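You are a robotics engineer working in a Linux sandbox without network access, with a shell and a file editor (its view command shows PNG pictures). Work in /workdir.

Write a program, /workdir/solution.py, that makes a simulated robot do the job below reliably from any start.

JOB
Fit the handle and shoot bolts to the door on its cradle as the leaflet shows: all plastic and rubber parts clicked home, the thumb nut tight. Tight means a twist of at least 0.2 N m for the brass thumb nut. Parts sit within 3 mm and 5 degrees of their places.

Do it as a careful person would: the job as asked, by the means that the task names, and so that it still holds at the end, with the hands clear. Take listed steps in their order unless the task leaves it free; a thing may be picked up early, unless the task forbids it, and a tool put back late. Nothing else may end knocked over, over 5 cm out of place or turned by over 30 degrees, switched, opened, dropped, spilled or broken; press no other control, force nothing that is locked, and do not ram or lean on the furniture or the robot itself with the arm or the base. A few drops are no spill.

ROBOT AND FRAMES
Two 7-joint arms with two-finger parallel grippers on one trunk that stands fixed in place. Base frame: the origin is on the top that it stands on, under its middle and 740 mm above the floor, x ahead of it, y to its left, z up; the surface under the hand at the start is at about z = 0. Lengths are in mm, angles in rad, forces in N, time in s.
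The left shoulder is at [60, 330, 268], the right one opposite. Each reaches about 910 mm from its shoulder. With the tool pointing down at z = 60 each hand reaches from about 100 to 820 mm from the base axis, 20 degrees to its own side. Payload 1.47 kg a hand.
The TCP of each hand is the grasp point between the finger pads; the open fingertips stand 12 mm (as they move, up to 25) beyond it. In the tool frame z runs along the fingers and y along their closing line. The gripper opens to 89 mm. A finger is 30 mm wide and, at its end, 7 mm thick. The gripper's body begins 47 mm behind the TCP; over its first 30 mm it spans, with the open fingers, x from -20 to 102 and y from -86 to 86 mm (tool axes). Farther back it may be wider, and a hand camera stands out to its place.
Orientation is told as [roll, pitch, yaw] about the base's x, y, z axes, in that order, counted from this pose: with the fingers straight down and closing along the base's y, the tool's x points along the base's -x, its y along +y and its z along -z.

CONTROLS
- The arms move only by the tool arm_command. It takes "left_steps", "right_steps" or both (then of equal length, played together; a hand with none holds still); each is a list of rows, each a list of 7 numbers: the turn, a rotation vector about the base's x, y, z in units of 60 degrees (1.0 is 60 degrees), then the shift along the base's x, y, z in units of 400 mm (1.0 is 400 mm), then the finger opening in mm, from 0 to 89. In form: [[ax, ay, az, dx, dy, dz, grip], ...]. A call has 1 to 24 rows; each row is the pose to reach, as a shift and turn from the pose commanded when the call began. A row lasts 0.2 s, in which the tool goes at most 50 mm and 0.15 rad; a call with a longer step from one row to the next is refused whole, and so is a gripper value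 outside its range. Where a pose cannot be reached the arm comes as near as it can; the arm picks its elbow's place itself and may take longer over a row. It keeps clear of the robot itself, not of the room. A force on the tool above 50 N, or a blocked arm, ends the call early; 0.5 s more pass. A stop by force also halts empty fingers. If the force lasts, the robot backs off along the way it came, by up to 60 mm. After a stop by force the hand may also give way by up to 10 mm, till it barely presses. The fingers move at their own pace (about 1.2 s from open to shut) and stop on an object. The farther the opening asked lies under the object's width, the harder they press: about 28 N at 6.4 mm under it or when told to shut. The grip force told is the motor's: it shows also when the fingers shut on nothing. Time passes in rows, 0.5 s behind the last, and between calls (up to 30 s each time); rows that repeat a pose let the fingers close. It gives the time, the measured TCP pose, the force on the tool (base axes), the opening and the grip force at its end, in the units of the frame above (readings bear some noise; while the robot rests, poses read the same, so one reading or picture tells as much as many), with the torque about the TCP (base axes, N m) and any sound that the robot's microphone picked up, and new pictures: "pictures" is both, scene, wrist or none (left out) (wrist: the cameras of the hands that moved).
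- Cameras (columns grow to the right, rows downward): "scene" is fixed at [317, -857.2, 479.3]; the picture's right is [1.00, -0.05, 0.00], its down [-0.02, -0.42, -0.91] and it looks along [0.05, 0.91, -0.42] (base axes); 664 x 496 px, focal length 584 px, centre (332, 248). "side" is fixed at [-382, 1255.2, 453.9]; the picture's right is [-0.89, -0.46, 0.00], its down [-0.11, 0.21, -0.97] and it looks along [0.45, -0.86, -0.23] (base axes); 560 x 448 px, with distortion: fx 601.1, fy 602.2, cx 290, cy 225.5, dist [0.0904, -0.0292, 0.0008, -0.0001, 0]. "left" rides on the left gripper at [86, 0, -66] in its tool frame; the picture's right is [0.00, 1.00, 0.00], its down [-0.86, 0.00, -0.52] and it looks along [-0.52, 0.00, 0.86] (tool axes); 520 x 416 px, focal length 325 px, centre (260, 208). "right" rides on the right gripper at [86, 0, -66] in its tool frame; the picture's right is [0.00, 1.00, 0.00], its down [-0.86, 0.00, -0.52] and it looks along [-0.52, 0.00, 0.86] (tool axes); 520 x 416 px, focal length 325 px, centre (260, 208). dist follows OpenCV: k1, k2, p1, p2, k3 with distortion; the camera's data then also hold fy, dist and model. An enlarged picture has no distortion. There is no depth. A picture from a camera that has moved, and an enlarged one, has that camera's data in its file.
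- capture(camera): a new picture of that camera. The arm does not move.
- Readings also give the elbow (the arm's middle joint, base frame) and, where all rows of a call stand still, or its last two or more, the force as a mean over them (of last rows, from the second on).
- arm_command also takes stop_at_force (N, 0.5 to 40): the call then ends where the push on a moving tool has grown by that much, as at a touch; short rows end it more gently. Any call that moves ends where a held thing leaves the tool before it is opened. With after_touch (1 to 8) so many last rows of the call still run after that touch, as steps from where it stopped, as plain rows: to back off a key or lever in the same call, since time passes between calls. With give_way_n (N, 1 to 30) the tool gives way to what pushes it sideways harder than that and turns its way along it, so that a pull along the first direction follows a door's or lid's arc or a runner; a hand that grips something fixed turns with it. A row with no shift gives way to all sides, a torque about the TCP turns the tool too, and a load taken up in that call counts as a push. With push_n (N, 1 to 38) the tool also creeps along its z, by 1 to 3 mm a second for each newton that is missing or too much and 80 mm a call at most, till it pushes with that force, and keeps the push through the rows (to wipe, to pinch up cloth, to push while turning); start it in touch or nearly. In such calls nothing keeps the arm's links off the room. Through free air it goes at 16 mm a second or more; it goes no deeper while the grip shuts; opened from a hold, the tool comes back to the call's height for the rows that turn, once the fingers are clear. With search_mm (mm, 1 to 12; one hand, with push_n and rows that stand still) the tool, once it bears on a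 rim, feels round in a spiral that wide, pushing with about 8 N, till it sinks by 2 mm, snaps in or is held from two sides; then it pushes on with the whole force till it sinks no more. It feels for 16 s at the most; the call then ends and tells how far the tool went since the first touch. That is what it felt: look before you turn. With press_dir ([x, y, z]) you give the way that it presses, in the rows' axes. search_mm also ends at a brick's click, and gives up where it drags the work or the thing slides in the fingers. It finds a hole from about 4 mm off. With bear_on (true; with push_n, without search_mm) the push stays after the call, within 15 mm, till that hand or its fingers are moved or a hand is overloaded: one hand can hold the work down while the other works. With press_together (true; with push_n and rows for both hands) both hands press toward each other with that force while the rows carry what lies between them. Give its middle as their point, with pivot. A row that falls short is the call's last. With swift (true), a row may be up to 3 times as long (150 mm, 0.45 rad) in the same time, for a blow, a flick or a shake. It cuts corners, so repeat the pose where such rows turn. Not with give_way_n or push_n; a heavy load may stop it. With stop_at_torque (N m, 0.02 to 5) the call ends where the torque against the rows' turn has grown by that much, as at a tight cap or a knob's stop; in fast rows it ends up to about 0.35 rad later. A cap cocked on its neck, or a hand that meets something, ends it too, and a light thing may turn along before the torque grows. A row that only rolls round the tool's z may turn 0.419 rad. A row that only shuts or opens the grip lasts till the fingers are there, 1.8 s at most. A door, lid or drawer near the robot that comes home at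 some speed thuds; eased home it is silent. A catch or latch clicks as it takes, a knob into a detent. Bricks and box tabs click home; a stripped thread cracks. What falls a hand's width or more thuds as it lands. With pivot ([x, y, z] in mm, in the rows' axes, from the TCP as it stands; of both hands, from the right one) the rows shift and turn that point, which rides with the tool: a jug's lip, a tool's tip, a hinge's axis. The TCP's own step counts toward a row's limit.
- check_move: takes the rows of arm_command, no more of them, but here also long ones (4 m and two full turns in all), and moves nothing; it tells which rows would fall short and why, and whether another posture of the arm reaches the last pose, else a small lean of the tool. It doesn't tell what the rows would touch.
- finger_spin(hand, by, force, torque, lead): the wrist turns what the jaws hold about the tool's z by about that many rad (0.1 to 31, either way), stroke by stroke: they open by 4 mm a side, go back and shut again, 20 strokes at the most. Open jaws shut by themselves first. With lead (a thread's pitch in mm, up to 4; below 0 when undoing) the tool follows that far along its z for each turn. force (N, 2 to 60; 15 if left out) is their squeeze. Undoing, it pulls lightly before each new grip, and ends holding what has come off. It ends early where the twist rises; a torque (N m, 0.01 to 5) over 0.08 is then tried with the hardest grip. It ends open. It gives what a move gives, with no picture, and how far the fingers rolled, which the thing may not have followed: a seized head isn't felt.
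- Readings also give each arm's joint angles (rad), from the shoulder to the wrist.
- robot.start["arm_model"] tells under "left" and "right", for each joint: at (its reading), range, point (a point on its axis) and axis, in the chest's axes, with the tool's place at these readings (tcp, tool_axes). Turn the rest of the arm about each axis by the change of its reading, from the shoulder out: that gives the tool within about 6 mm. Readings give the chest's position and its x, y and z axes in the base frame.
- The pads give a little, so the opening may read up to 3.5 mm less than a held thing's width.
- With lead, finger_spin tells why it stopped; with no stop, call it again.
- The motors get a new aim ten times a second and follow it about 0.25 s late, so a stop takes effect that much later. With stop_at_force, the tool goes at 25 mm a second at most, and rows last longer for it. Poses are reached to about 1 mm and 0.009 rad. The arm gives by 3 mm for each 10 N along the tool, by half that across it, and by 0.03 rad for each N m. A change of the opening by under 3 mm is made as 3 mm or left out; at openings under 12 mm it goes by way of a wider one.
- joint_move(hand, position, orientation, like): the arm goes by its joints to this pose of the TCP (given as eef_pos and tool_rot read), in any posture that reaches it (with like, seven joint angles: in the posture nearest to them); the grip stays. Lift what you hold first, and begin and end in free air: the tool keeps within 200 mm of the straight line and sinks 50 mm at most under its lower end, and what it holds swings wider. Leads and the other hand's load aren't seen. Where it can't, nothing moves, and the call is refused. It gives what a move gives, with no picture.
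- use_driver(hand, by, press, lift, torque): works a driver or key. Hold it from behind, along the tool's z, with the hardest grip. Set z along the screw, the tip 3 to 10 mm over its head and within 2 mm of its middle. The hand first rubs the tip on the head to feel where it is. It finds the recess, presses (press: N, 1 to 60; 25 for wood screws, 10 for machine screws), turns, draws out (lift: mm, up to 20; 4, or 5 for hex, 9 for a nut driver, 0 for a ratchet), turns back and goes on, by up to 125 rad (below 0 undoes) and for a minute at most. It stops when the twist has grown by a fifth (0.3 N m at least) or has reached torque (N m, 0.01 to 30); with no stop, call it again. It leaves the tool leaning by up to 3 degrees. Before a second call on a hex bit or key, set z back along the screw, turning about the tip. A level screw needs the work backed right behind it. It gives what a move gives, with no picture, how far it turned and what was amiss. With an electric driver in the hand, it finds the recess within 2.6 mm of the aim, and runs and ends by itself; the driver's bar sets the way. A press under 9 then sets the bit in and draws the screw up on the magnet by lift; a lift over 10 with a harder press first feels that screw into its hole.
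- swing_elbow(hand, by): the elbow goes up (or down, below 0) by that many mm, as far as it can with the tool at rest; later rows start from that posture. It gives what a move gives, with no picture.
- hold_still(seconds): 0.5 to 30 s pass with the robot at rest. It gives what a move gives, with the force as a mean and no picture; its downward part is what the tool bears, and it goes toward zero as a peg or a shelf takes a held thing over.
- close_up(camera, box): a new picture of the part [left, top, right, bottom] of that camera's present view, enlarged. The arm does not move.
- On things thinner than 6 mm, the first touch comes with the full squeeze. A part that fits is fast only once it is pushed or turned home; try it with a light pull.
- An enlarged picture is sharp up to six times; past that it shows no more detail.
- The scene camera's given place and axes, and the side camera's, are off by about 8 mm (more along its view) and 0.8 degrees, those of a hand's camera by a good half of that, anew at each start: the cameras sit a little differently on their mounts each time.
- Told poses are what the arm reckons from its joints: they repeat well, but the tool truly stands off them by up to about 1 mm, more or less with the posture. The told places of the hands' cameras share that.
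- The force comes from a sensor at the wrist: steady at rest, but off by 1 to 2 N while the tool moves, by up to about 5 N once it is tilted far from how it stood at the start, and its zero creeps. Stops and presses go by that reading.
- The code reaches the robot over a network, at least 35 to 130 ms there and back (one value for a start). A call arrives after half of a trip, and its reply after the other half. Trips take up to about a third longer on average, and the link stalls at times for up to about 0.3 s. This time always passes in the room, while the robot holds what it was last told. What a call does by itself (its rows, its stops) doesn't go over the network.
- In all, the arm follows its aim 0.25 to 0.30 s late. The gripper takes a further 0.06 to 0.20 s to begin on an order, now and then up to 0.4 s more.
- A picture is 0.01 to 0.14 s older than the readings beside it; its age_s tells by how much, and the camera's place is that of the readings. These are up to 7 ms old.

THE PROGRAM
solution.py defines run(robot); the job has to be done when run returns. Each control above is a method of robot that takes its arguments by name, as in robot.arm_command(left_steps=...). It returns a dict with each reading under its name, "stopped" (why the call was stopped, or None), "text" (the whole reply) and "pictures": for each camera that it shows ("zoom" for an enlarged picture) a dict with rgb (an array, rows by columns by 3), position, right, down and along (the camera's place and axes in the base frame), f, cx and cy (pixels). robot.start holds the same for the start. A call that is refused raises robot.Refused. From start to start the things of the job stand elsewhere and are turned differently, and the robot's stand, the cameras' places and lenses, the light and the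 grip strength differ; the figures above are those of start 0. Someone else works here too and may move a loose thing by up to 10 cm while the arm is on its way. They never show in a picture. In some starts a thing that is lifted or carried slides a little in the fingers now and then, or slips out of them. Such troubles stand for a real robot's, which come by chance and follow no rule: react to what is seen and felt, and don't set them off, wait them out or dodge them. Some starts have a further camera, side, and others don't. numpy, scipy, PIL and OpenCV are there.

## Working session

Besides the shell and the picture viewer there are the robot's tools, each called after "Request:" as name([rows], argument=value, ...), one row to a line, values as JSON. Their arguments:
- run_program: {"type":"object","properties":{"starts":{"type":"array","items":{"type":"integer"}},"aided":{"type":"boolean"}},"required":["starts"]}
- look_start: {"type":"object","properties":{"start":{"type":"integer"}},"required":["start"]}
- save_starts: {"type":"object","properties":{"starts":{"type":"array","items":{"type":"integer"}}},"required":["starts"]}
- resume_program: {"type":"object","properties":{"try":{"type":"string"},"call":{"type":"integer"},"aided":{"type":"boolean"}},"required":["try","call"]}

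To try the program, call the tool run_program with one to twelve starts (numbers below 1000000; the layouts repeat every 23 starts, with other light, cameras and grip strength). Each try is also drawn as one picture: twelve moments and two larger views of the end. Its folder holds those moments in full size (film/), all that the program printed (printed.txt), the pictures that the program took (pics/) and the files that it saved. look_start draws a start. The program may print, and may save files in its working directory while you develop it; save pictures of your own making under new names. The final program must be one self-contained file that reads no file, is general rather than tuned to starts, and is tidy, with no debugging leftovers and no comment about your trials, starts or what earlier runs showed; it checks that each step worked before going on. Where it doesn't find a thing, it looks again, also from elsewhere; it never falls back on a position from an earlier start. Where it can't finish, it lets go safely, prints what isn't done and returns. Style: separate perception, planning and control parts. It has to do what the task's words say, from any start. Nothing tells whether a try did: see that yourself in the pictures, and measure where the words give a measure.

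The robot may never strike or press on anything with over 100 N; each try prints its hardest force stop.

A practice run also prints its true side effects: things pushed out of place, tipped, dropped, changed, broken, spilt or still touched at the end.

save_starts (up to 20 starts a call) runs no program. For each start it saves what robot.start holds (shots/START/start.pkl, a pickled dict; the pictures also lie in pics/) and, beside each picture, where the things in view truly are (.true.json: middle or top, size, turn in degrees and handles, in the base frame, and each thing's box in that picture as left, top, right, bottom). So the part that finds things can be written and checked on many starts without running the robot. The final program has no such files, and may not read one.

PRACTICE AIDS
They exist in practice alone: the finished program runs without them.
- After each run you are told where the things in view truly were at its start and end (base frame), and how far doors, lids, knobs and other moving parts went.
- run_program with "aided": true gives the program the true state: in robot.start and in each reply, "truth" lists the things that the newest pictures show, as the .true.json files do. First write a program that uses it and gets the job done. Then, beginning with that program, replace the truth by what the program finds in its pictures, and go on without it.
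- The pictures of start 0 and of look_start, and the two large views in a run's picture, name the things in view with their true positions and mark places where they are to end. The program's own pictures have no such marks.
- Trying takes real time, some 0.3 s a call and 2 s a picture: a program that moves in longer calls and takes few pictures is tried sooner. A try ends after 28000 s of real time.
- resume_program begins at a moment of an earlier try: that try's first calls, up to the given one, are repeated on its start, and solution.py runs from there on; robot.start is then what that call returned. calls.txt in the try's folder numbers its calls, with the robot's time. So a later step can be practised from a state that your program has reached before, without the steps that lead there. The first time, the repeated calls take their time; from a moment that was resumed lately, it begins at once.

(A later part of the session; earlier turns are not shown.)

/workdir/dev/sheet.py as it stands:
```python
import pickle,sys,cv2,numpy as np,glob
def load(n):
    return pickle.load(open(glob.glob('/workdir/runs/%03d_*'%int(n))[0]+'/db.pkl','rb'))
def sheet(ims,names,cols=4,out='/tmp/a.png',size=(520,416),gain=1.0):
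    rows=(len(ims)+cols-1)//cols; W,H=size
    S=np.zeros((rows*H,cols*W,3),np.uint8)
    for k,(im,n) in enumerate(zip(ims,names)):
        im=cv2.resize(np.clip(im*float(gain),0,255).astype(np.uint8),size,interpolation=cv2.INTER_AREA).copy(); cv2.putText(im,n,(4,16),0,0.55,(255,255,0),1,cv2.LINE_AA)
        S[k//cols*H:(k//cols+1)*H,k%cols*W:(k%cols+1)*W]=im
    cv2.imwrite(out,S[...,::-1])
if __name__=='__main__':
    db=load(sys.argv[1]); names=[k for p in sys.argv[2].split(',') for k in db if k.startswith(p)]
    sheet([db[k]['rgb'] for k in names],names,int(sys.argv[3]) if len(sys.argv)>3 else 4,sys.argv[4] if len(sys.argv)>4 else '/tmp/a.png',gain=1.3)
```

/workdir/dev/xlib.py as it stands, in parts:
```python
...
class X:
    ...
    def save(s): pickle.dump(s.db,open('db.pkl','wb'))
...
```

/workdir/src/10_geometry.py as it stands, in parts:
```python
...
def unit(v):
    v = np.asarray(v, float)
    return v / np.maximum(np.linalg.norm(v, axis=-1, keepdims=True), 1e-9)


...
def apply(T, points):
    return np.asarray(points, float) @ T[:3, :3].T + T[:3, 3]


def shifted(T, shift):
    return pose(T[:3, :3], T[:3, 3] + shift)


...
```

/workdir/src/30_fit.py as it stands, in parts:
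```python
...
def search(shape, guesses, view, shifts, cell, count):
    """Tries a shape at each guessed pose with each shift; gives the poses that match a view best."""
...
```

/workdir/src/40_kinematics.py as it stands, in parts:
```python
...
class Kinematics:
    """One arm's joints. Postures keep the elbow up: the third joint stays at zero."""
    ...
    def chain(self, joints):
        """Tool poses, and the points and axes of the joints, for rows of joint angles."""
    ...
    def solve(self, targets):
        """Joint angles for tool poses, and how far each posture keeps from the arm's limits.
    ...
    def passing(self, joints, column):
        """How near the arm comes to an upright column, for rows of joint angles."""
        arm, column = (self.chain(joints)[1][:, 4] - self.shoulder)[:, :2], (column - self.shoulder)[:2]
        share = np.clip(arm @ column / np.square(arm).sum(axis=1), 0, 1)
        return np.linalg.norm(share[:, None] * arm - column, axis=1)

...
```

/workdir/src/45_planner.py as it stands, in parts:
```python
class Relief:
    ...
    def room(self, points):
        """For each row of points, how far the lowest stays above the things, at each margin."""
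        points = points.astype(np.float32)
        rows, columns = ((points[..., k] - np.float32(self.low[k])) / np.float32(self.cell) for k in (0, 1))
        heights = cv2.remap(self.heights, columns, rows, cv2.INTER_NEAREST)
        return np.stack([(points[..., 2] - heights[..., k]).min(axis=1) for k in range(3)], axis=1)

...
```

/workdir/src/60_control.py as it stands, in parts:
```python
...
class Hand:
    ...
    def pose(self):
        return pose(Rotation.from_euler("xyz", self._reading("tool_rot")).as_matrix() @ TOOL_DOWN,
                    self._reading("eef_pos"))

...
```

```bash
cd /workdir && cat dev/lib.py | head -40; cat > dev/cm.py <<'E'
import sys; sys.path.insert(0,'/workdir/dev')
from lib import *
import pickle,re,collections
out,rd,model=pickle.load(open('/workdir/runs/026_start0/cm.pkl','rb'))
chest=pose(np.array(rd['chest axes']).T,rd['chest position'])
KL,KR=Kinematics(model['left'],chest),Kinematics(model['right'],chest)
B=[]
for c,d,z,yaw,pitch,path,r in out:
    m=re.search(r'\(row (\d+): ([^;]*); short by ([\d.]+) mm and ([\d.]+)',r['text'])
    if not m: B.append((c,d,z,yaw,pitch,'ok',path[-1],path)); continue
    row=int(m.group(1))
    if row==1: continue
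    u=unit((path[0]-path[1])[:3,3])
    B.append((c,d,z,yaw,pitch,m.group(2),shifted(path[row-1],u*float(m.group(3))),path[:row-1]))
if __name__=='__main__':
    print(collections.Counter((b[0],b[5]) for b in B))
    print(KR.chain(rd['right_joint angles'])[1][0].round())
    for b in B:
        if 'other arm' in b[5] and b[1] in (0,70):
            T=b[6]; q,room=KL.solve(T); P=KL.chain(q)[1][0]; c=np.array([60,-330.])
            ds=[np.linalg.norm(apply(T,p)[:2]-c) for p in [(0,0,0),(100,0,-80),(0,0,-120),(0,0,-240)]]
            print(b[1:3],'%.1f %.2f'%b[3:5],np.round(ds).astype(int),'pass %.0f'%KL.passing(q,KR.shoulder)[0],'wz %.0f'%P[4,2],'room %.1f'%room[0])
E
python dev/cm.py
```

```text
import glob,pickle,sys,json
for _f in sorted(glob.glob('/workdir/src/*.py')): exec(compile(open(_f).read(),_f,'exec'))
sys.path.insert(0,'/workdir/dev')
from sheet import load,sheet
np.set_printoptions(precision=2,suppress=True,linewidth=170)
def draw(view,items,scale=1,others=None):
    im=cv2.resize(np.clip(view.rgb,0,255).astype(np.uint8),None,fx=scale,fy=scale,interpolation=cv2.INTER_CUBIC).copy()
    for shape,T in items:
        P,t=edges_in_sight(shape,T,view,others)
        for u in view.project(P): cv2.circle(im,tuple(int(v) for v in ((u+.5)*scale-.5)*16),10,(0,255,0),-1,cv2.LINE_AA,4)
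    return im
def tri(obs):
    A=np.zeros((3,3));b=np.zeros(3)
    for v,u in obs:
        d=v.rays(np.array(u,float))[0];M=np.eye(3)-np.outer(d,d);A+=M;b+=M@v.eye
    return np.linalg.solve(A,b)
def measure(build,dims,free,T,groups,slack,reaches=(2,1,.6,.4,.3),corr=None,others=None,perview=0,verbose=True):
    """fit dims+pose (+ per-hand camera corrections)"""
    dims=dict(dims); T0=T; hands=list(corr) if corr else []
    nv=len(groups); n=6+len(free)+6*len(hands)+(3*nv if perview else 0); off=np.zeros((nv,3))
    for reach in np.repeat(reaches,3):
        S=build(**dims); S2=[build(**{**dims,k:dims[k]+1e-4}) for k in free]
        J=[];r=[];w=[];fl=[]
        for iv,v in enumerate(groups):
            if corr and v.hand in corr: v.pose=v.told@corr[v.hand]
            Tv=shifted(T,off[iv])
            eye=apply(inverse(Tv),v.eye); P,t=S.edges(eye)
            Pw=apply(Tv,P); tw=t@T[:3,:3].T
            ok=~S.solids.hide(P,eye,-.12)&v.covers(Pw)&~v.blockers.hide(Pw,v.eye,1)&(np.abs((tw*unit(Pw-v.eye)).sum(1))<.96)
            if others is not None: ok&=~others.hide(Pw,v.eye,-.2)
            if not ok.any(): continue
            a,o,c=find_edges(v,Pw[ok],tw[ok],reach)
            j=np.zeros((ok.sum(),n)); j[:,:6]=np.c_[np.cross(Pw[ok]-T[:3,3],a),a]
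            for k,s2 in enumerate(S2):
                P2=s2.edges(eye)[0]
                if len(P2)==len(P): j[:,6+k]=(((P2-P)[ok]@T[:3,:3].T)*a).sum(1)/1e-4
            if corr and v.hand in corr:
                k=6+len(free)+6*hands.index(v.hand); R=v.pose[:3,:3]
                j[:,k:k+6]=-np.c_[np.cross(Pw[ok]-v.eye,a)@R,a@R]
            if perview: k=n-3*nv+3*iv; j[:,k:k+3]=a
Counter({((60, -330), 'the arm would meet the other arm'): 99, ((0, 0), 'ok'): 34, ((0, 0), "the arm would meet the robot's body"): 28, ((60, 330), "the arm would meet the robot's body"): 27, ((60, -330), "the arm would meet the robot's body"): 19, ((60, 330), 'joint 4 at its end (1 is at the shoulder)'): 13, ((0, 0), 'the arm would meet the other arm'): 8, ((60, -330), 'joint 1 at its end (1 is at the shoulder)'): 6, ((60, -330), 'joint 1, 7 at its end (1 is at the shoulder)'): 2, ((60, 330), 'joint 7 at its end (1 is at the shoulder)'): 2, ((0, 0), 'joint 1, 7 at its end (1 is at the shoulder)'): 1, ((0, 0), 'joint 1 at its end (1 is at the shoulder)'): 1, ((60, 330), 'joint 4, 6 at its end (1 is at the shoulder)'): 1, ((60, 330), 'joint 5, 7 at its end (1 is at the shoulder)'): 1})
[[  60. -330.  268.]
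 [  60. -330.  268.]
 [   7. -232.  539.]
 [  28. -276.  559.]
 [ 178. -592.  577.]
 [ 178. -592.  577.]
 [ 212. -661.  480.]]
(0, 30) -3.1 0.45 [299 354 247 195] pass 205 wz 252 room 0.5
(0, 30) -0.8 -0.45 [239 175 205 181] pass 230 wz 232 room 0.2
(0, 30) 0.0 -0.45 [287 162 235 183] pass 196 wz 253 room 0.5
(0, 30) 2.4 0.45 [237 279 203 179] pass 229 wz 232 room 0.2
(0, 110) -3.1 0.45 [288 343 236 184] pass 192 wz 330 room 0.5
(0, 110) -0.8 -0.45 [234 170 201 176] pass 220 wz 309 room 0.4
(0, 110) 0.0 -0.45 [276 151 224 172] pass 182 wz 331 room 0.5
(0, 110) 1.6 0.45 [176 184 184 205] pass 216 wz 304 room 0.3
(0, 110) 2.4 0.45 [239 281 205 181] pass 223 wz 309 room 0.4
(0, 230) -0.8 -0.45 [213 153 180 158] pass 201 wz 427 room 0.6
(0, 230) 1.6 0.45 [192 200 199 219] pass 232 wz 422 room 0.5
(0, 230) 2.4 0.45 [207 249 174 152] pass 197 wz 428 room 0.6
(70, 30) -1.6 0.45 [261 313 213 167] pass 221 wz 285 room 0.0
(70, 30) -0.8 0.00 [150 213 150 150] pass 221 wz 277 room 0.5
(70, 30) -0.8 0.45 [191 220 175 175] pass 206 wz 283 room 0.3
(70, 30) 0.0 0.00 [150 149 150 150] pass 221 wz 277 room 0.5
(70, 30) 0.0 -0.45 [143 154 134 145] pass 200 wz 270 room 0.6
(70, 30) 0.8 -0.45 [198 100 152 112] pass 180 wz 280 room 0.9
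(70, 30) 1.6 -0.45 [260 149 212 166] pass 220 wz 285 room 1.0
(70, 30) 2.4 0.00 [149 140 149 149] pass 220 wz 277 room 0.5
(70, 30) 2.4 -0.45 [191 179 175 175] pass 206 wz 283 room 1.0
(70, 110) -3.1 0.45 [144 171 135 146] pass 207 wz 346 room 0.8
(70, 110) -1.6 0.45 [282 334 234 187] pass 241 wz 365 room 0.1
(70, 110) -0.8 0.00 [181 241 181 181] pass 251 wz 357 room 0.6
(70, 110) -0.8 0.45 [201 230 185 183] pass 218 wz 362 room 0.3
(70, 110) 0.0 0.00 [182 175 182 182] pass 252 wz 357 room 0.6
(70, 110) 0.0 0.45 [138 130 163 199] pass 228 wz 349 room 0.9
(70, 110) 0.8 0.00 [182 101 182 182] pass 252 wz 357 room 0.6
(70, 110) 0.8 0.45 [122  76 171 221] pass 256 wz 331 room 0.4
(70, 110) 0.8 -0.45 [269 165 223 180] pass 249 wz 359 room 1.0
(70, 110) 1.6 0.00 [181  94 181 181] pass 251 wz 357 room 0.6
(70, 110) 1.6 0.45 [152 102 202 253] pass 316 wz 301 room -0.0
(70, 110) 1.6 -0.45 [279 167 231 184] pass 238 wz 365 room 1.1
(70, 110) 2.4 0.00 [181 166 181 181] pass 251 wz 357 room 0.6
(70, 110) 2.4 -0.45 [200 186 184 182] pass 217 wz 362 room 1.2
(70, 230) -1.6 -0.45 [155 276 205 256] pass 323 wz 420 room 0.1
(70, 230) -0.8 0.00 [192 251 192 192] pass 262 wz 477 room 0.6
(70, 230) -0.8 0.45 [206 235 190 188] pass 226 wz 481 room 0.4
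(70, 230) -0.8 -0.45 [161 242 189 226] pass 297 wz 437 room 0.6
(70, 230) 0.0 0.00 [194 185 194 194] pass 264 wz 477 room 1.0
(70, 230) 0.0 0.45 [177 166 201 234] pass 271 wz 467 room 1.0
(70, 230) 0.0 -0.45 [194 191 183 186] pass 256 wz 461 room 1.0
(70, 230) 0.8 0.00 [215 131 215 215] pass 284 wz 477 room 1.0
(70, 230) 0.8 0.45 [203 155 251 301] pass 343 wz 447 room 0.7
(70, 230) 0.8 -0.45 [265 161 219 176] pass 246 wz 477 room 1.3
(70, 230) 1.6 0.00 [234 144 234 234] pass 302 wz 477 room 0.9
(70, 230) 1.6 0.45 [205 154 255 305] pass 369 wz 420 room 0.3
(70, 230) 1.6 -0.45 [248 137 200 154] pass 207 wz 485 room 1.1
(70, 230) 2.4 0.00 [195 178 195 195] pass 265 wz 477 room 1.0
(70, 230) 2.4 0.45 [167 152 195 231] pass 303 wz 437 room 0.6
(70, 230) 2.4 -0.45 [210 194 194 191] pass 230 wz 482 room 1.0
```

```bash
cd /workdir && cat > /tmp/c2.py <<'E'
import sys; sys.path.insert(0,'/workdir/dev')
from cm import *
PR=KR.chain(rd['right_joint angles'])[1][0]
def seg(a,b,n=12): return np.linspace(a,b,n)
def parts(T):
    q,room=KL.solve(T); P=KL.chain(q)[1][0]
    return dict(fore=seg(P[3],P[4],20),wrist=seg(P[4],P[6],5),hand=apply(T,seg((0,0,-150),(0,0,-70),5)),fing=apply(T,seg((0,0,-50),(0,0,10),4)),cam=apply(T,seg((90,0,-80),(95,0,-85),2))),room[0],q[0]
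obs=dict(col=seg((60,-330,0),(60,-330,268),30),up=np.vstack([seg(PR[1],PR[2],30),seg(PR[2],PR[3],5)]),rfore=seg(PR[3],PR[4],30))
def D(T):
    p,room,q=parts(T)
    return np.array([np.linalg.norm(a[:,None]-b[None],axis=2).min() for a in p.values() for b in obs.values()]),room,q
names=[a+'-'+b for a in ('fore','wrist','hand','fing','cam') for b in obs]
bd=[];fr=[]
for b in B:
    if b[0]==(60,330): continue
    d,room,q=D(b[6])
    if room<0.1: continue
    if 'other arm' in b[5]: bd.append(d); 
    fr.append(d)
bd=np.array(bd);fr=np.array(fr)
print(names)
print('min',fr.min(0).round()); r=np.percentile(fr,4,axis=0); print('p4',r.round())
m=(bd-r); print(np.sort(m.min(1)).round()); print(collections.Counter(names[k] for k in m.argmin(1)))
print('--- body')
for b in B:
    if 'body' in b[5]:
        p,room,q=parts(b[6]); c=np.array((60,330) if b[0]==(60,330) else (0,0))
        print(b[0],b[1:3],'%.1f %.2f'%b[3:5],b[6][:3,3].round(),{k:int(np.linalg.norm(v[:,:2]-c,axis=1).min()) for k,v in p.items()},'%.2f'%room, q[[0,3]].round(1))
E
python /tmp/c2.py | cut -c1-200
```

```text
['fore-col', 'fore-up', 'fore-rfore', 'wrist-col', 'wrist-up', 'wrist-rfore', 'hand-col', 'hand-up', 'hand-rfore', 'fing-col', 'fing-up', 'fing-rfore', 'cam-col', 'cam-up', 'cam-rfore']
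min [170. 155. 190. 126. 126. 190. 124. 126. 235. 107. 158. 314.  80.  90. 243.]
p4 [196. 176. 224. 150. 163. 222. 140. 163. 253. 126. 178. 325.  89. 136. 266.]
[-45. -33. -29. -27. -26. -23. -22. -22. -21. -20. -20. -16. -16. -15. -15. -15. -14. -13. -13. -12. -12. -11. -10.  -8.  -8.  -5.  -4.  -4.  -3.  -3.  -2.  -1.  -1.
  -1.  -0.  -0.   0.   0.   0.   0.   1.   2.   2.   2.   2.   2.   3.   3.   3.   3.   3.   3.   3.   5.   6.   6.   6.   9.  10.  10.  10.  11.  11.  11.  13.  13.
  14.  14.  14.  15.  15.  16.  16.  16.  18.  18.  18.  19.  19.  21.  21.  21.  21.  22.  23.  23.  23.  23.  25.  25.  26.  28.  30.  30.  31.  32.  33.  33.  33.
  34.  35.  48.  49.]
Counter({'fore-col': 30, 'hand-up': 17, 'fore-rfore': 14, 'cam-up': 13, 'cam-rfore': 8, 'wrist-col': 6, 'hand-rfore': 5, 'fing-up': 5, 'fore-up': 4, 'cam-col': 1})
--- body
(60, -330) (0, 30) 1.6 0.45 [ 210. -330.   30.] {'fore': 128, 'wrist': 235, 'hand': 337, 'fing': 372, 'cam': 430} 0.08 [1.4 1.7]
(60, -330) (35, 30) -1.6 -0.45 [ 148. -268.   30.] {'fore': 91, 'wrist': 147, 'hand': 251, 'fing': 287, 'cam': 207} -0.07 [1.5 2.1]
(60, -330) (35, 30) -0.8 -0.45 [ 181. -245.   30.] {'fore': 125, 'wrist': 186, 'hand': 240, 'fing': 283, 'cam': 184} 0.16 [1.4 2. ]
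(60, -330) (35, 30) 0.0 0.45 [ 154. -264.   30.] {'fore': 154, 'wrist': 300, 'hand': 322, 'fing': 303, 'cam': 284} 0.89 [1.3 1.5]
(60, -330) (35, 30) 0.8 0.45 [ 166. -255.   30.] {'fore': 142, 'wrist': 225, 'hand': 298, 'fing': 301, 'cam': 317} 0.41 [1.3 1.9]
(60, -330) (35, 30) 1.6 0.45 [ 151. -266.   30.] {'fore': 92, 'wrist': 147, 'hand': 251, 'fing': 287, 'cam': 347} -0.07 [1.5 2.1]
(60, -330) (35, 30) 2.4 0.45 [ 181. -245.   30.] {'fore': 125, 'wrist': 186, 'hand': 240, 'fing': 283, 'cam': 350} 0.16 [1.4 2. ]
(60, -330) (70, 30) -3.1 0.45 [ 109. -196.   30.] {'fore': 43, 'wrist': 136, 'hand': 200, 'fing': 214, 'cam': 249} 0.64 [1.6 2. ]
(60, -330) (70, 30) -0.8 -0.45 [  99. -224.   30.] {'fore': 74, 'wrist': 125, 'hand': 185, 'fing': 224, 'cam': 137} 0.21 [1.5 2.1]
(60, -330) (70, 30) 0.0 0.45 [ 103. -211.   30.] {'fore': 132, 'wrist': 226, 'hand': 249, 'fing': 232, 'cam': 217} 0.76 [1.3 1.8]
(60, -330) (70, 30) 0.8 0.00 [ 115. -179.   30.] {'fore': 95, 'wrist': 148, 'hand': 212, 'fing': 212, 'cam': 247} 0.47 [1.5 2.1]
(60, -330) (70, 30) 0.8 0.45 [ 102. -215.   30.] {'fore': 102, 'wrist': 149, 'hand': 224, 'fing': 231, 'cam': 257} 0.30 [1.4 2.1]
(60, -330) (70, 30) 1.6 0.00 [ 117. -173.   30.] {'fore': 96, 'wrist': 145, 'hand': 208, 'fing': 208, 'cam': 287} 0.46 [1.5 2.1]
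(60, -330) (70, 30) 1.6 0.45 [ 102. -214.   30.] {'fore': 48, 'wrist': 76, 'hand': 180, 'fing': 218, 'cam': 279} -0.17 [1.6 2.2]
(60, -330) (70, 30) 2.4 0.45 [  99. -224.   30.] {'fore': 74, 'wrist': 125, 'hand': 185, 'fing': 224, 'cam': 288} 0.21 [1.5 2.1]
(60, -330) (70, 110) -0.8 -0.45 [  97. -228.  110.] {'fore': 63, 'wrist': 109, 'hand': 188, 'fing': 227, 'cam': 141} 0.34 [1.6 2.1]
(60, -330) (70, 110) 0.0 -0.45 [ 105. -206.  110.] {'fore': 36, 'wrist': 139, 'hand': 209, 'fing': 222, 'cam': 206} 0.80 [1.6 1.9]
(60, -330) (70, 110) 2.4 0.45 [ 109. -195.  110.] {'fore': 74, 'wrist': 96, 'hand': 161, 'fing': 202, 'cam': 268} 0.30 [1.5 2.3]
(60, -330) (70, 230) -3.1 0.45 [ 129. -139.  230.] {'fore': 44, 'wrist': 77, 'hand': 153, 'fing': 176, 'cam': 224} 0.99 [1.6 2.1]
(0, 0) (-50, 30) -1.6 -0.45 [ 69. -83.  30.] {'fore': 117, 'wrist': 70, 'hand': 71, 'fing': 92, 'cam': 76} -0.44 [1.5 2.8]
(0, 0) (-50, 30) -0.8 -0.45 [ 110. -131.   30.] {'fore': 97, 'wrist': 96, 'hand': 106, 'fing': 149, 'cam': 50} 0.14 [1.5 2.4]
(0, 0) (-50, 30) 0.8 0.45 [ 65. -77.  30.] {'fore': 74, 'wrist': 74, 'hand': 102, 'fing': 100, 'cam': 114} 0.19 [1.5 2.6]
(0, 0) (-50, 30) 1.6 0.45 [ 66. -78.  30.] {'fore': 118, 'wrist': 66, 'hand': 66, 'fing': 86, 'cam': 140} -0.45 [1.5 2.8]
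(0, 0) (-50, 30) 2.4 0.45 [  91. -108.   30.] {'fore': 82, 'wrist': 70, 'hand': 76, 'fing': 119, 'cam': 187} 0.15 [1.5 2.5]
(0, 0) (0, 30) -3.1 0.45 [127.   0.  30.] {'fore': 86, 'wrist': 61, 'hand': 61, 'fing': 105, 'cam': 173} 0.44 [1.5 2.7]
(0, 0) (0, 30) -1.6 0.00 [101.   0.  30.] {'fore': 118, 'wrist': 100, 'hand': 101, 'fing': 101, 'cam': 135} 0.04 [1.4 2.7]
(0, 0) (0, 30) -1.6 0.45 [97.  0. 30.] {'fore': 89, 'wrist': 100, 'hand': 101, 'fing': 97, 'cam': 107} -0.03 [1.5 2.3]
(0, 0) (0, 30) 0.0 0.00 [125.   0.  30.] {'fore': 133, 'wrist': 122, 'hand': 125, 'fing': 125, 'cam': 30} 0.26 [1.4 2.7]
(0, 0) (0, 30) 0.0 -0.45 [171.   0.  30.] {'fore': 122, 'wrist': 105, 'hand': 105, 'fing': 149, 'cam': 48} 0.39 [1.4 2.7]
(0, 0) (0, 30) 0.8 -0.45 [106.   0.  30.] {'fore': 51, 'wrist': 51, 'hand': 75, 'fing': 91, 'cam': 85} 0.73 [1.6 2.5]
(0, 0) (0, 30) 1.6 0.00 [101.   0.  30.] {'fore': 118, 'wrist': 100, 'hand': 101, 'fing': 101, 'cam': 135} 0.25 [1.4 2.7]
(0, 0) (0, 30) 1.6 0.45 [96.  0. 30.] {'fore': 201, 'wrist': 116, 'hand': 100, 'fing': 96, 'cam': 106} -0.56 [1.3 3.1]
(0, 0) (0, 30) 1.6 -0.45 [96.  0. 30.] {'fore': 88, 'wrist': 99, 'hand': 100, 'fing': 96, 'cam': 150} 0.85 [1.5 2.3]
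(0, 0) (0, 30) 2.4 0.45 [102.   0.  30.] {'fore': 135, 'wrist': 72, 'hand': 72, 'fing': 87, 'cam': 138} 0.11 [1.4 2.8]
(0, 0) (0, 150) -3.1 0.45 [ 97.   0. 150.] {'fore': 70, 'wrist': 31, 'hand': 31, 'fing': 75, 'cam': 143} 0.82 [1.7 2.6]
(0, 0) (0, 150) 0.0 0.00 [ 93.   0. 150.] {'fore': 114, 'wrist': 93, 'hand': 93, 'fing': 93, 'cam': 2} 0.71 [1.5 2.6]
(0, 0) (0, 150) 0.0 -0.45 [133.   0. 150.] {'fore': 87, 'wrist': 66, 'hand': 67, 'fing': 111, 'cam': 10} 0.77 [1.6 2.6]
(0, 0) (50, 30) -0.8 0.00 [231. 276.  30.] {'fore': 332, 'wrist': 338, 'hand': 360, 'fing': 360, 'cam': 378} -0.21 [0.3 3.3]
(0, 0) (50, 30) -0.8 0.45 [64. 77. 30.] {'fore': 128, 'wrist': 114, 'hand': 101, 'fing': 99, 'cam': 113} 0.24 [1.4 2.7]
(0, 0) (50, 30) 0.0 0.00 [230. 274.  30.] {'fore': 332, 'wrist': 337, 'hand': 358, 'fing': 358, 'cam': 305} -0.22 [0.3 3.3]
(0, 0) (50, 30) 0.8 0.45 [161. 192.  30.] {'fore': 313, 'wrist': 313, 'hand': 280, 'fing': 245, 'cam': 201} -0.08 [0.5 3.2]
(0, 0) (50, 30) 1.6 -0.45 [69. 83. 30.] {'fore': 81, 'wrist': 71, 'hand': 71, 'fing': 92, 'cam': 76} 0.76 [1.5 2.6]
(0, 0) (50, 30) 2.4 -0.45 [64. 77. 30.] {'fore': 128, 'wrist': 114, 'hand': 101, 'fing': 99, 'cam': 146} 0.70 [1.4 2.7]
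(0, 0) (50, 150) -0.8 0.00 [213. 254. 150.] {'fore': 322, 'wrist': 322, 'hand': 332, 'fing': 332, 'cam': 351} 0.18 [0.5 3.1]
(0, 0) (50, 150) 0.8 0.00 [ 66.  79. 150.] {'fore': 167, 'wrist': 103, 'hand': 103, 'fing': 103, 'cam': 11} 0.56 [1.5 2.9]
(0, 0) (50, 150) 0.8 -0.45 [ 91. 108. 150.] {'fore': 105, 'wrist': 76, 'hand': 76, 'fing': 119, 'cam': 21} 0.90 [1.7 2.7]
(0, 0) (50, 150) 1.6 0.45 [199. 237. 150.] {'fore': 323, 'wrist': 356, 'hand': 332, 'fing': 305, 'cam': 273} -0.06 [-0.1  3.2]
(60, 330) (0, 30) -0.8 0.45 [177. 330.  30.] {'fore': 4, 'wrist': 138, 'hand': 140, 'fing': 113, 'cam': 89} 0.04 [0.3 3.1]
(60, 330) (0, 30) 0.0 0.00 [249. 330.  30.] {'fore': 3, 'wrist': 112, 'hand': 189, 'fing': 189, 'cam': 94} -0.15 [-0.   3.2]
(60, 330) (0, 30) 0.0 0.45 [210. 330.  30.] {'fore': 1, 'wrist': 188, 'hand': 180, 'fing': 145, 'cam': 101} -0.09 [-0.  3.]
(60, 330) (0, 30) 0.0 -0.45 [288. 330.  30.] {'fore': 0, 'wrist': 52, 'hand': 162, 'fing': 206, 'cam': 105} -0.66 [-0.   3.4]
(60, 330) (0, 30) 0.8 0.00 [258. 330.  30.] {'fore': 4, 'wrist': 121, 'hand': 198, 'fing': 198, 'cam': 147} -0.08 [-0.   3.2]
(60, 330) (0, 30) 0.8 0.45 [173. 330.  30.] {'fore': 2, 'wrist': 135, 'hand': 136, 'fing': 109, 'cam': 85} 0.01 [-0.3  3.2]
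(60, 330) (0, 30) 1.6 0.00 [258. 330.  30.] {'fore': 4, 'wrist': 121, 'hand': 198, 'fing': 198, 'cam': 217} -0.08 [-0.   3.2]
(60, 330) (0, 30) 1.6 0.45 [210. 330.  30.] {'fore': 4, 'wrist': 117, 'hand': 153, 'fing': 150, 'cam': 156} -0.11 [-0.5  3.2]
(60, 330) (0, 30) 1.6 -0.45 [213. 330.  30.] {'fore': 1, 'wrist': 119, 'hand': 156, 'fing': 153, 'cam': 191} -0.10 [0.5 3.2]
(60, 330) (0, 30) 2.4 0.00 [258. 330.  30.] {'fore': 4, 'wrist': 121, 'hand': 198, 'fing': 198, 'cam': 269} -0.08 [-0.   3.2]
(60, 330) (0, 30) 2.4 -0.45 [171. 330.  30.] {'fore': 0, 'wrist': 133, 'hand': 134, 'fing': 107, 'cam': 209} 0.00 [0.3 3.2]
(60, 330) (-45, 30) -1.6 0.45 [142. 248.  30.] {'fore': 5, 'wrist': 137, 'hand': 139, 'fing': 112, 'cam': 88} 0.03 [1.1 3.1]
(60, 330) (-45, 30) -0.8 0.00 [193. 197.  30.] {'fore': 1, 'wrist': 111, 'hand': 188, 'fing': 188, 'cam': 93} -0.15 [0.8 3.2]
(60, 330) (-45, 30) -0.8 0.45 [151. 239.  30.] {'fore': 3, 'wrist': 167, 'hand': 159, 'fing': 124, 'cam': 80} -0.09 [0.8 3. ]
(60, 330) (-45, 30) -0.8 -0.45 [223. 167.  30.] {'fore': 0, 'wrist': 55, 'hand': 165, 'fing': 209, 'cam': 108} -0.66 [0.8 3.4]
(60, 330) (-45, 30) 0.0 0.00 [199. 191.  30.] {'fore': 1, 'wrist': 119, 'hand': 196, 'fing': 196, 'cam': 145} -0.10 [0.8 3.2]
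(60, 330) (-45, 30) 0.0 0.45 [138. 252.  30.] {'fore': 0, 'wrist': 133, 'hand': 134, 'fing': 107, 'cam': 83} 0.00 [0.5 3.2]
(60, 330) (-45, 30) 0.8 0.00 [196. 194.  30.] {'fore': 4, 'wrist': 115, 'hand': 192, 'fing': 192, 'cam': 212} -0.12 [0.8 3.2]
(60, 330) (-45, 30) 0.8 0.45 [164. 226.  30.] {'fore': 3, 'wrist': 114, 'hand': 150, 'fing': 147, 'cam': 154} -0.13 [0.3 3.2]
(60, 330) (-45, 30) 1.6 0.00 [206. 184.  30.] {'fore': 5, 'wrist': 130, 'hand': 207, 'fing': 207, 'cam': 278} -0.02 [0.8 3.2]
(60, 330) (-45, 30) 2.4 0.00 [206. 184.  30.] {'fore': 5, 'wrist': 130, 'hand': 207, 'fing': 207, 'cam': 297} -0.02 [0.8 3.2]
(60, 330) (60, 30) 0.0 0.45 [120. 434.  30.] {'fore': 5, 'wrist': 128, 'hand': 137, 'fing': 117, 'cam': 104} -0.03 [-0.6  3.2]
(60, 330) (60, 30) 0.8 0.45 [126. 444.  30.] {'fore': 1, 'wrist': 168, 'hand': 161, 'fing': 127, 'cam': 86} 0.00 [-0.9  3. ]
(60, 330) (60, 30) 0.8 -0.45 [171. 521.  30.] {'fore': 2, 'wrist': 57, 'hand': 158, 'fing': 200, 'cam': 107} -1.00 [-0.7  3.4]
(60, 330) (60, 30) 1.6 0.45 [124. 441.  30.] {'fore': 1, 'wrist': 159, 'hand': 155, 'fing': 124, 'cam': 89} 0.09 [-1.2  3.1]
(60, 330) (60, 30) 2.4 0.45 [120. 434.  30.] {'fore': 3, 'wrist': 111, 'hand': 131, 'fing': 118, 'cam': 116} -0.15 [-1.6  3.2]
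(60, 330) (60, 30) 2.4 -0.45 [153. 491.  30.] {'fore': 0, 'wrist': 126, 'hand': 179, 'fing': 181, 'cam': 191} -0.05 [-0.7  3.2]
```

```bash
cd /workdir && cat > /tmp/c3.py <<'E'
import sys; sys.path.insert(0,'/workdir/dev')
from cm import *
PR=KR.chain(rd['right_joint angles'])[1][0]
def seg(a,b,n=12): return np.linspace(a,b,n)
def parts(T):
    q,room=KL.solve(T); P=KL.chain(q)[1][0]
    return dict(fore=seg(P[3],P[4],20),wrist=seg(P[4],P[6],5),hand=apply(T,seg((0,0,-150),(0,0,-70),5)),fing=apply(T,seg((0,0,-40),(0,0,0),4)),cam=apply(T,seg((90,0,-80),(95,0,-85),2))),room[0]
obs=dict(col=seg((60,-330,0),(60,-330,200),20),sh=seg(PR[1],PR[1],1),up=np.vstack([seg(PR[1],PR[2],30),seg(PR[2],PR[3],5)]),trunk=seg((0,0,0),(0,0,70),8),pole=seg((-60,0,0),(-60,0,600),40),own=seg((60,330,0),(60,330,200),20))
def D(T):
    p,room=parts(T)
    d=np.array([[np.linalg.norm(a[:,None]-b[None],axis=2).min() for b in obs.values()] for a in p.values()]); d[0,5]=999
    return d,room
bd=[];fr=[];bb=[]
for b in B:
    d,room=D(b[6])
    if room<0.04: continue
    if 'meet' in b[5]: bd.append(d); bb.append(b)
    else: fr.append(d)
bd=np.array(bd);fr=np.array(fr)
def gaps(p,d): return (d-p[:5,None]-p[None,5:]).reshape(len(d),-1)
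def res(p): return np.r_[gaps(p,bd).min(1),np.minimum(gaps(p,fr).min(1),0),(p[4]-25)]
best=None
rng=np.random.default_rng(0)
for k in range(30):
    s=least_squares(res,np.array([70,70,60,40,25,70,120,90,60,60,60.])+rng.normal(0,15,11),loss='soft_l1',f_scale=5)
    if best is None or s.cost<best.cost: best=s
p=best.x; print(dict(zip(['fore','wrist','hand','fing','cam',*obs],p.round())))
g=gaps(p,bd); names=[a+'-'+b for a in ('fore','wrist','hand','fing','cam') for b in obs]
print(np.sort(g.min(1)).round().astype(int)); print(collections.Counter(names[k] for k in g.argmin(1))); print(np.sort(gaps(p,fr).min(1)).round()[:10])
for b,x in zip(bb,g):
    if x.min()>25: print(b[:3],'%.1f %.2f'%b[3:5],b[5][-10:],b[6][:3,3].round(),names[x.argmin()],int(x.min()))
E
python /tmp/c3.py | cut -c1-200
```

```text
{'fore': np.float64(78.0), 'wrist': np.float64(62.0), 'hand': np.float64(50.0), 'fing': np.float64(71.0), 'cam': np.float64(25.0), 'col': np.float64(42.0), 'sh': np.float64(121.0), 'up': np.float64(10
[-56 -55 -45 -33 -32 -31 -29 -28 -27 -24 -23 -21 -20 -20 -19 -19 -19 -17 -17 -14 -14 -13 -13 -13 -11 -11 -10 -10  -9  -9  -9  -9  -8  -8  -8  -8  -7  -6  -6  -5  -4  -4
  -3  -3  -3  -2  -2  -2  -2  -2  -2  -2  -2  -1  -1  -1  -1  -1  -1  -1  -1  -1  -1  -1   0   0   0   0   0   0   0   0   1   1   1   1   1   2   2   2   2   3   3   3
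   4   4   4   4   5   5   5   6   6   6   6   6   6   6   7   7   7   7   8   8   8   9   9   9   9   9   9  10  10  12  12  12  12  13  13  13  14  14  15  15  15  17
  18  20  20  21  23  23  23  24  25  26  28  28  29  32  33]
Counter({'wrist-sh': 40, 'fore-sh': 21, 'fing-sh': 16, 'fore-up': 15, 'cam-sh': 15, 'fing-trunk': 8, 'wrist-up': 7, 'cam-up': 5, 'cam-pole': 4, 'cam-trunk': 3, 'fing-col': 2, 'fore-pole': 2, 'wrist-po
[-31.  -8.  -8.  -8.  -8.  -8.  -8.  -8.  -8.  -8.]
((60, -330), 0, 30) -0.8 -0.45  other arm [ 299. -330.   30.] fore-sh 33
((60, -330), 0, 30) 2.4 0.45  other arm [ 297. -330.   30.] fore-sh 32
((60, -330), 35, 30) -3.1 0.45  other arm [ 250. -197.   30.] wrist-sh 25
((60, -330), 35, 30) 0.0 -0.45  other arm [ 253. -195.   30.] wrist-sh 27
((60, -330), 35, 110) -3.1 0.45  other arm [ 273. -181.  110.] wrist-sh 28
((60, -330), 35, 110) 0.0 -0.45  other arm [ 274. -180.  110.] wrist-sh 29
((60, -330), 70, 110) -1.6 0.45  other arm [156. -65. 110.] fore-up 26
```

```bash
cd /workdir && python /tmp/c3.py | head -1; python dev/v.py 25 0 66 112 1 | cut -c1-700; python dev/v.py 25 0 936 1025 1 | cut -c1-250; sed -n 80,135p src/10_geometry.py
```

```text
{'fore': np.float64(78.0), 'wrist': np.float64(62.0), 'hand': np.float64(50.0), 'fing': np.float64(71.0), 'cam': np.float64(25.0), 'col': np.float64(42.0), 'sh': np.float64(121.0), 'up': np.float64(108.0), 'trunk': np.float64(20.0), 'pole': np.float64(36.0), 'own': np.float64(63.0)}
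  > best_fit Fit([275.5 123.6 -0.0 y0.0 t0.0] s0.54 n2473) f010 f011
  > best_fit Fit([552.6 63.7 0.0 y-1.0 t0.0] s0.59 n193) f012 f013
  > best_fit Fit([572.4 703.9 0.0 y0.2 t0.0] s0.03 n72) f014 f015
  > best_fit Fit([315.0 675.4 -0.1 y0.1 t0.0] s0.85 n116) f016 f017
  > best_fit Fit([303.7 -177.2 -0.0 y-0.4 t0.0] s0.49 n975) f018 f019
  > best_fit Fit([393.5 411.9 -0.2 y0.0 t0.0] s0.74 n471) f020 f021
  scan 10.4s: bolt 0.75 [394,389,19] t0; bolt 0.75 [394,435,19] t0; crank 0.66 [225,415,8] t0; guide 0.69 [221,-321,7] t90; guide 0.71 [381,-271,7] t90; guide 0.57 [423,-322,7] t90; guide 0.60 [79,-98,7] t90; clip 0.85 [291,-359,6] t0; clip 0.81 [295,-108,20] t0; thumb nut 0.71 [456,-237,6] t0; bush 0.86 [457,-164,6] t0; ?bush 0.18 [356,522,11] t53; ?bush 0.18 [335,111,25] t90; ?bush 0.21 [388,-62,15] t90; ?bush 0.23 [346,302,71] t90; ?washer 0.17 [560,41,1] t0; ?washer 0.22 [219,-66,59] t0; washer 0.64 [392,-128,32] t0; ?washer 0.18 [518,73,3] t0; ?washer 0.21 [504,280,3] t0; buffer 0.74 [615,-237,8] t90; buffer 0.60 [115,15,8] t90; ?buffer 0.20 [633,-464,8] t90; ?buffer 0.19 [564,-462,13] 
69 done: look at the bench
69 == clear_cradle
  scan 1.7s: bolt 0.75 [394,389,19] t0; bolt 0.75 [394,435,19] t0; crank 0.66 [225,415,8] t0; guide 0.69 [221,-321,7] t90; guide 0.71 [381,-271,7] t90; guide 0.57 [423,-322,7] t90; guide 0.60 [79,-98,7] t90; clip 0.85 [291,-359,6] t0; clip 0.81 [295,-108,20] t0; thumb nut 0.71 [456,-237,6] t0; bush 0.86 [457,-164,6] t0; ?bush 0.18 [356,522,11] t53; ?bush 0.18 [335,111,25] t90; ?bush 0.21 [388,-62,15] t90; ?bush 0.23 [346,302,71] t90; ?washer 0.17 [560,41,1] t0; ?washer 0.22 [219,-66,59] t0; ?washer 0.64 [392,-128,32] t0; ?washer 0.18 [518,73,3] t0; ?washer 0.21 [504,280,3] t0; buffer 0.74 [615,-237,8] t90; buffer 0.60 [115,15,8] t90; ?buffer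 0.20 [633,-464,8] t90; ?buffer 0.19 [564,-462,13] 
86 == inspect washer@[505.8 111.8 1.7 y-0.0 t0.0]
  > pose_from_one Fit([506.5 115.4 -0.3 y0.0 t0.0] s0.09 n76) f022 share (0.16) misfit 4.2
  > pose_from_two Fit([509.8 115.7 7.5 y-89.6 t89.7] s0.62 n171) f023 f024 share (1.00 0.00) misfit 22.8
  < journey (inf None None) 0.4s
97 == make_room washer@[509.8 115.7 7.5 y-89.6 t89.7] None
97 == inspect washer@[509.8 115.7 7.5 y-89.6 t89.7]
  > pose_from_one Fit([507.2 116.8 7.5 y-88.7 t89.7] s0.63 n129) f025 share (0.75) misfit 3.0
  > pose_from_two Fit([510.5 126.2 13.4 y90.3 t88.7] s0.53 n253) f026 f027 share (0.86 0.35) misfit 11.1
  < journey (inf None None) 0.3s
103 == make_room washer@[510.5 126.2 13.4 y90.3 t88.7] None
103 == shove washer@[510.5 126.2 13.4 y90.3 t88.7]
103   < shove None 0.1s
103   < shove False 0.1s
103 no way was found to take the washer
103 == inspect washer@[510.5 126.2 13.4 y90.3 t88.7]
  > pose_from_one Fit([511.4 128.1 13.4 y93.0 t88.6] s0.23 n99) f028 share (0.34) misfit 2.4
  > pose_from_two Fit([511.5 123.9 13.2 y90.5 t83.2] s0.51 n176) f029 f030 share (0.31 0.70) misfit 3.1
  scan 0.2s: bolt 0.75 [394,389,19] t0; bolt 0.75 [394,435,19] t0; crank 0.66 [225,415,8] t0; guide 0.69 [221,-321,7] t90; guide 0.71 [381,-271,7] t90; guide 0.57 [423,-322,7] t90; guide 0.60 [79,-98,7] t90; clip 0.85 [291,-359,6] t0; clip 0.81 [295,-108,20] t0; thumb nut 0.71 [456,-237,6] t0; bush 0.86 [457,-164,6] t0; ?bush 0.18 [356,522,11] t53; ?bush 0.18 [335,111,25] t90; ?bush 0.21 [388,-62,15] t90; ?bush 0.23 [346,302,71] t90; ?washer 0.17 [560,41,1] t0; ?washer 0.22 [219,-66,59] t0; washer 0.64 [392,-128,32] t0; ?washer 0.18 [518,73,3] t0; ?washer 0.21 [504,280,3] t0; buffer 0.74 [615,-237,8] t90; buffer 0.60 [115,15,8] t90; ?buffer 0.20 [633,-464,8] t90; ?buffer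 0.19 [564,-462,13] t
109   < inspect False 1.2s
109 == fit_part handle B[260.5 123.6 12.0 y-90.0 t0.0]
109 == inspect handle@[294.9 499.2 -0.0 y21.3 t0.3]
  > pose_from_one Fit([426.6 -317.8 7.0 y137.0 t89.9] s0.75 n268) f177 share (0.98) misfit 3.1
  < journey (21.19 Grip(r [422.3 -322.4 26.8 y47.0 t179.9] w38/54 room2.0 hold[-0.0, -5.0, 6.4]) Grip(r [439.0 -350.2 27.8 y-150.0 t180.0] w38/47 room3.0 hold[-0.0, -5.0, 6.4] -> [433.5 -353.4 8.0 y120.0 t90.0])) 3.6s
  > fit Fit([427.1 -318.6 7.0 y-42.9 t89.9] s0.79 n284) f178 share (0.99) misfit 1.0
  > pose_in_hand Fit([420.5 -360.9 50.2 y120.1 t126.8] s0.47 n194) f179 share (0.57) misfit 27.3
  < placement None 0.0s
  < placement Grip(r [413.0 -357.5 30.7 y-30.3 t143.2] w38/47 room2.6 hold[0.0, -6.1, 30.5]) 0.5s
  > pose_in_hand Fit([426.3 -365.5 42.0 y-119.9 t89.7] s0.40 n192) f180 share (0.55) misfit 1.0
#596 t967.7 arm_c {saf: 3} r 413.2,-357.6,29.3 0.007,-0.634,2.608 F0.1,0.0,0.9 g38.0/28 STOP 7 (right hand): F
  > fit Fit([426.7 -365.0 7.0 y-120.1 t90.0] s0.11 n278) f181 share (0.13) misfit 0.5
970 == inspect guide@[426.5 -365.4 7.0 y-120.0 t90.0]
  > pose_from_one Fit([411.7 -354.5 7.0 y61.1 t0.1] s0.20 n204) f182 share (0.28) misfit 27.6
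  > pose_from_two Fit([418.4 -351.9 2.9 y-29.9 t178.2] s0.19 n590) f183 f184 share (0.10 0.29) misfit 48.3
  scan 0.2s: thumb nut 0.71 [456,-237,6] t0; ?bush 0.18 [356,522,11] t53; ?bush 0.18 [335,111,25] t90; ?bush 0.21 [388,-62,15] t90; ?bush 0.23 [346,302,71] t90; ?washer 0.17 [560,41,1] t0; ?washer 0.22 [219,-66,59] t0; washer 0.64 [392,-128,32] t0; ?
974   < inspect False 2.7s
974 == inspect guide@[401.4 -352.0 7.0 y60.9 t90.2]
  > pose_from_one Fit([401.0 -351.8 7.0 y60.9 t90.4] s0.81 n237) f185 share (0.97) misfit 0.4
  < journey (21.82 Grip(r [395.3 -348.7 26.8 y-29.1 t179.6] w38/54 room1.9 hold[-0.0, -5.0, 6.4]) Grip(r [403.0 -362.2 27.8 y-150.0 t180.0] w38/47 room3.0 hold[-0.0, -5.0, 6.4] -> [397.5 -365.4 8.0 y120.0 t90.0])) 3.8s
  > fit Fit([401.7 -353.0 7.0 y-119.0 t90.1] s0.82 n284) f186 share (0.98) misfit 1.4
  > pose_in_hand Fit([410.8 -357.8 17.8 y119.9 t81.2] s0.36 n277) f187 share (0.79) misfit 21.2
  < placement Grip(r [394.3 -367.4 43.1 y-149.9 t171.2] w38/47 room16.6 hold[-0.1, 10.6, -7.6]) 0.0s
  > pose_in_hand Fit([397.5 -365.5 31.4 y119.9 t90.0] s0.32 n276) f188 share (0.68) misfit 0.1
  > fit Fit([397.4 -365.4 7.0 y120.0 t90.0] s0.04 n284) f189 share (0.00) misfit 0.1
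1001 == inspect guide@[397.5 -365.4 7.0 y120.0 t90.0]
  > pose_from_one Fit([387.4 -373.8 12.8 y-65.8 t180.0] s0.21 n203) f190 share (0.00) misfit 34.4
  > pose_from_two Fit([391.3 -371.4 9.1 y122.3 t100.8] s0.23 n515) f191 f192 share (0.00 0.11) misfit 43.3
  scan 0.2s: thumb nut 0.71 [456,-237,6] t0; ?bush 0.18 [356,522,11] t53; ?bush 0.18 [335,111,25] t90; ?bush 0.21 [388,-62,15] t90; ?bush 0.23 [346,302,71] t90; ?washer 0.17 [560,41,1] t0; ?washer 0.22 [219,-66,59] t0; washer 0.64 [392,-128,32] t0; ?
1006   < inspect False 2.6s
1006 == inspect guide@[366.9 -382.3 7.0 y-65.7 t89.9]
  > pose_from_one Fit([367.4 -383.1 7.0 y-66.0 t89.7] s0.79 n251) f193 share (0.95) misfit 1.0
  < journey (16.74 Grip(r [391.4 -372.4 25.3 y-155.5 t115.3] w38/54 room1.4 hold[-0.0, 7.7, 3.9]) Grip(r [213.4 -212.4 44.4 y89.6 t155.0] w38/47 room2.4 hold[0.0, 7.7, 3.9] -> [213.3 -230.6 18.0 y-0.4 t0.0])) 0.8s
  > fit Fit([366.1 -381.9 7.0 y114.5 t89.9] s0.75 n206) f194 share (0.92) misfit 1.9

def align(a, b):
    """The smallest rotation that takes direction a to direction b."""
    axis = np.cross(a, b)
    if np.linalg.norm(axis) < 1e-6:
        axis = np.cross(a, X if abs(unit(a)[0]) < 0.9 else Y)
    return turn(unit(axis) * angle(a, b))


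def yaw_of(T):
    return float(np.arctan2(T[1, 0], T[0, 0]))


def wrap(a, period=2 * PI):
    return (a + period / 2) % period - period / 2


def body_top(planes, x, y, swell=0.0):
    """The height of a convex body over each place; 0 beside it."""
    rise = np.where(np.abs(planes[:, 2]) < 1e-6, 1e-6, planes[:, 2])
    offsets = planes[:, 3] + swell * np.hypot(planes[:, 0], planes[:, 1])
    bounds = (offsets - x[..., None] * planes[:, 0] - y[..., None] * planes[:, 1]) / rise
    top = bounds[..., rise > 0].min(axis=-1)
    return np.where(top >= bounds[..., rise < 0].max(axis=-1), top, 0.0)


class Solids:
    """A set of convex bodies, each given by its planes as rows (normal, offset) and its corners."""

    def __init__(self, bodies=()):
        self.bodies = list(bodies)
        self.planes = np.vstack([planes for planes, _ in self.bodies] or [np.zeros((0, 4))])
        self.corners = np.vstack([corners for _, corners in self.bodies] or [np.zeros((0, 3))])
        self.starts = np.cumsum([0] + [len(planes) for planes, _ in self.bodies[:-1]])

    def __add__(self, other):
        return Solids(self.bodies + other.bodies)

    def placed(self, T):
        back = pose(T[:3, :3].T, T[:3, :3].T @ T[:3, 3])
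        return Solids((planes @ back, apply(T, corners)) for planes, corners in self.bodies)

    def gaps(self, points):
        """How far each point lies outside each body (below 0 inside)."""
        heights = points @ self.planes[:, :3].T - self.planes[:, 3]
        return np.maximum.reduceat(heights, self.starts, axis=1)

    def near(self, centre, radius):
        if not self.bodies:
            return self
        return Solids(itertools.compress(self.bodies, self.gaps(np.array([centre]))[0] < radius))

    def clearance(self, points):
        return self.gaps(points).min(axis=1) if self.bodies else np.full(len(points), 1e3)

    def level_under(self, points):
```

```bash
cd /workdir && cat > dev/show.py <<'E'
"""show.py RUN START n n n ...: sheet of overlay frames -> /tmp/a.png"""
from PIL import Image
import glob,sys
run,start=int(sys.argv[1]),sys.argv[2]
ims=[Image.open(glob.glob('/workdir/runs/%03d_start%s/f%03d_*'%(run,start,int(k)))[0]).resize((416,333)) for k in sys.argv[3:]]
c=min(len(ims),3 if len(ims)!=4 else 2); r=-(-len(ims)//c)
s=Image.new('RGB',(416*c,333*r))
for k,i in enumerate(ims): s.paste(i,((k%c)*416,(k//c)*333))
s.save('/tmp/a.png')
E
python dev/show.py 25 0 178 179 180 186 187 188; python dev/v.py 25 0 950 968 2 | cut -c1-200
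```

```text
#586 t951.5 arm_c {saf: 5} r 422.8,-323.7,27.4 0.009,-0.004,-2.321 F-0.2,-0.1,0.6 g53.6/0
#587 t952.9 arm_c  r 423.2,-323.6,27.1 0.009,-0.004,-2.321 F-0.2,0.2,0.5 g38.0/28
#588 t953.8 arm_c  r 422.4,-323.6,57.3 0.007,-0.004,-2.321 F0.1,-0.1,0.1 g38.0/28
#589 t958.3 joint  r 438.5,-350.5,51.8 0.0,0.0,0.522 F0.3,0.0,0.0 g38.0/28
  > pose_in_hand Fit([420.5 -360.9 50.2 y120.1 t126.8] s0.47 n194) f179 share (0.57) misfit 27.3
  < placement None 0.0s
  < placement Grip(r [413.0 -357.5 30.7 y-30.3 t143.2] w38/47 room2.6 hold[0.0, -6.1, 30.5]) 0.5s
#591 t959.9 arm_c  r 438.5,-350.5,81.5 0.0,-0.002,0.524 F0.1,0.3,0.3 g38.0/28
#592 t963.4 joint  r 412.6,-357.2,84.7 0.012,-0.641,2.608 F-0.7,0.1,0.3 g38.0/28
#593 t964.2 arm_c  r 413.4,-357.9,55.1 0.0,-0.644,2.619 F0.2,-0.6,-0.4 g38.0/28
  > pose_in_hand Fit([426.3 -365.5 42.0 y-119.9 t89.7] s0.40 n192) f180 share (0.55) misfit 1.0
#595 t965.4 arm_c  r 413.7,-357.9,54.8 0.007,-0.633,2.618 F-0.3,0.0,0.0 g38.0/28
#596 t967.7 arm_c {saf: 3} r 413.2,-357.6,29.3 0.007,-0.634,2.608 F0.1,0.0,0.9 g38.0/28 STOP 7 (right hand): F
```

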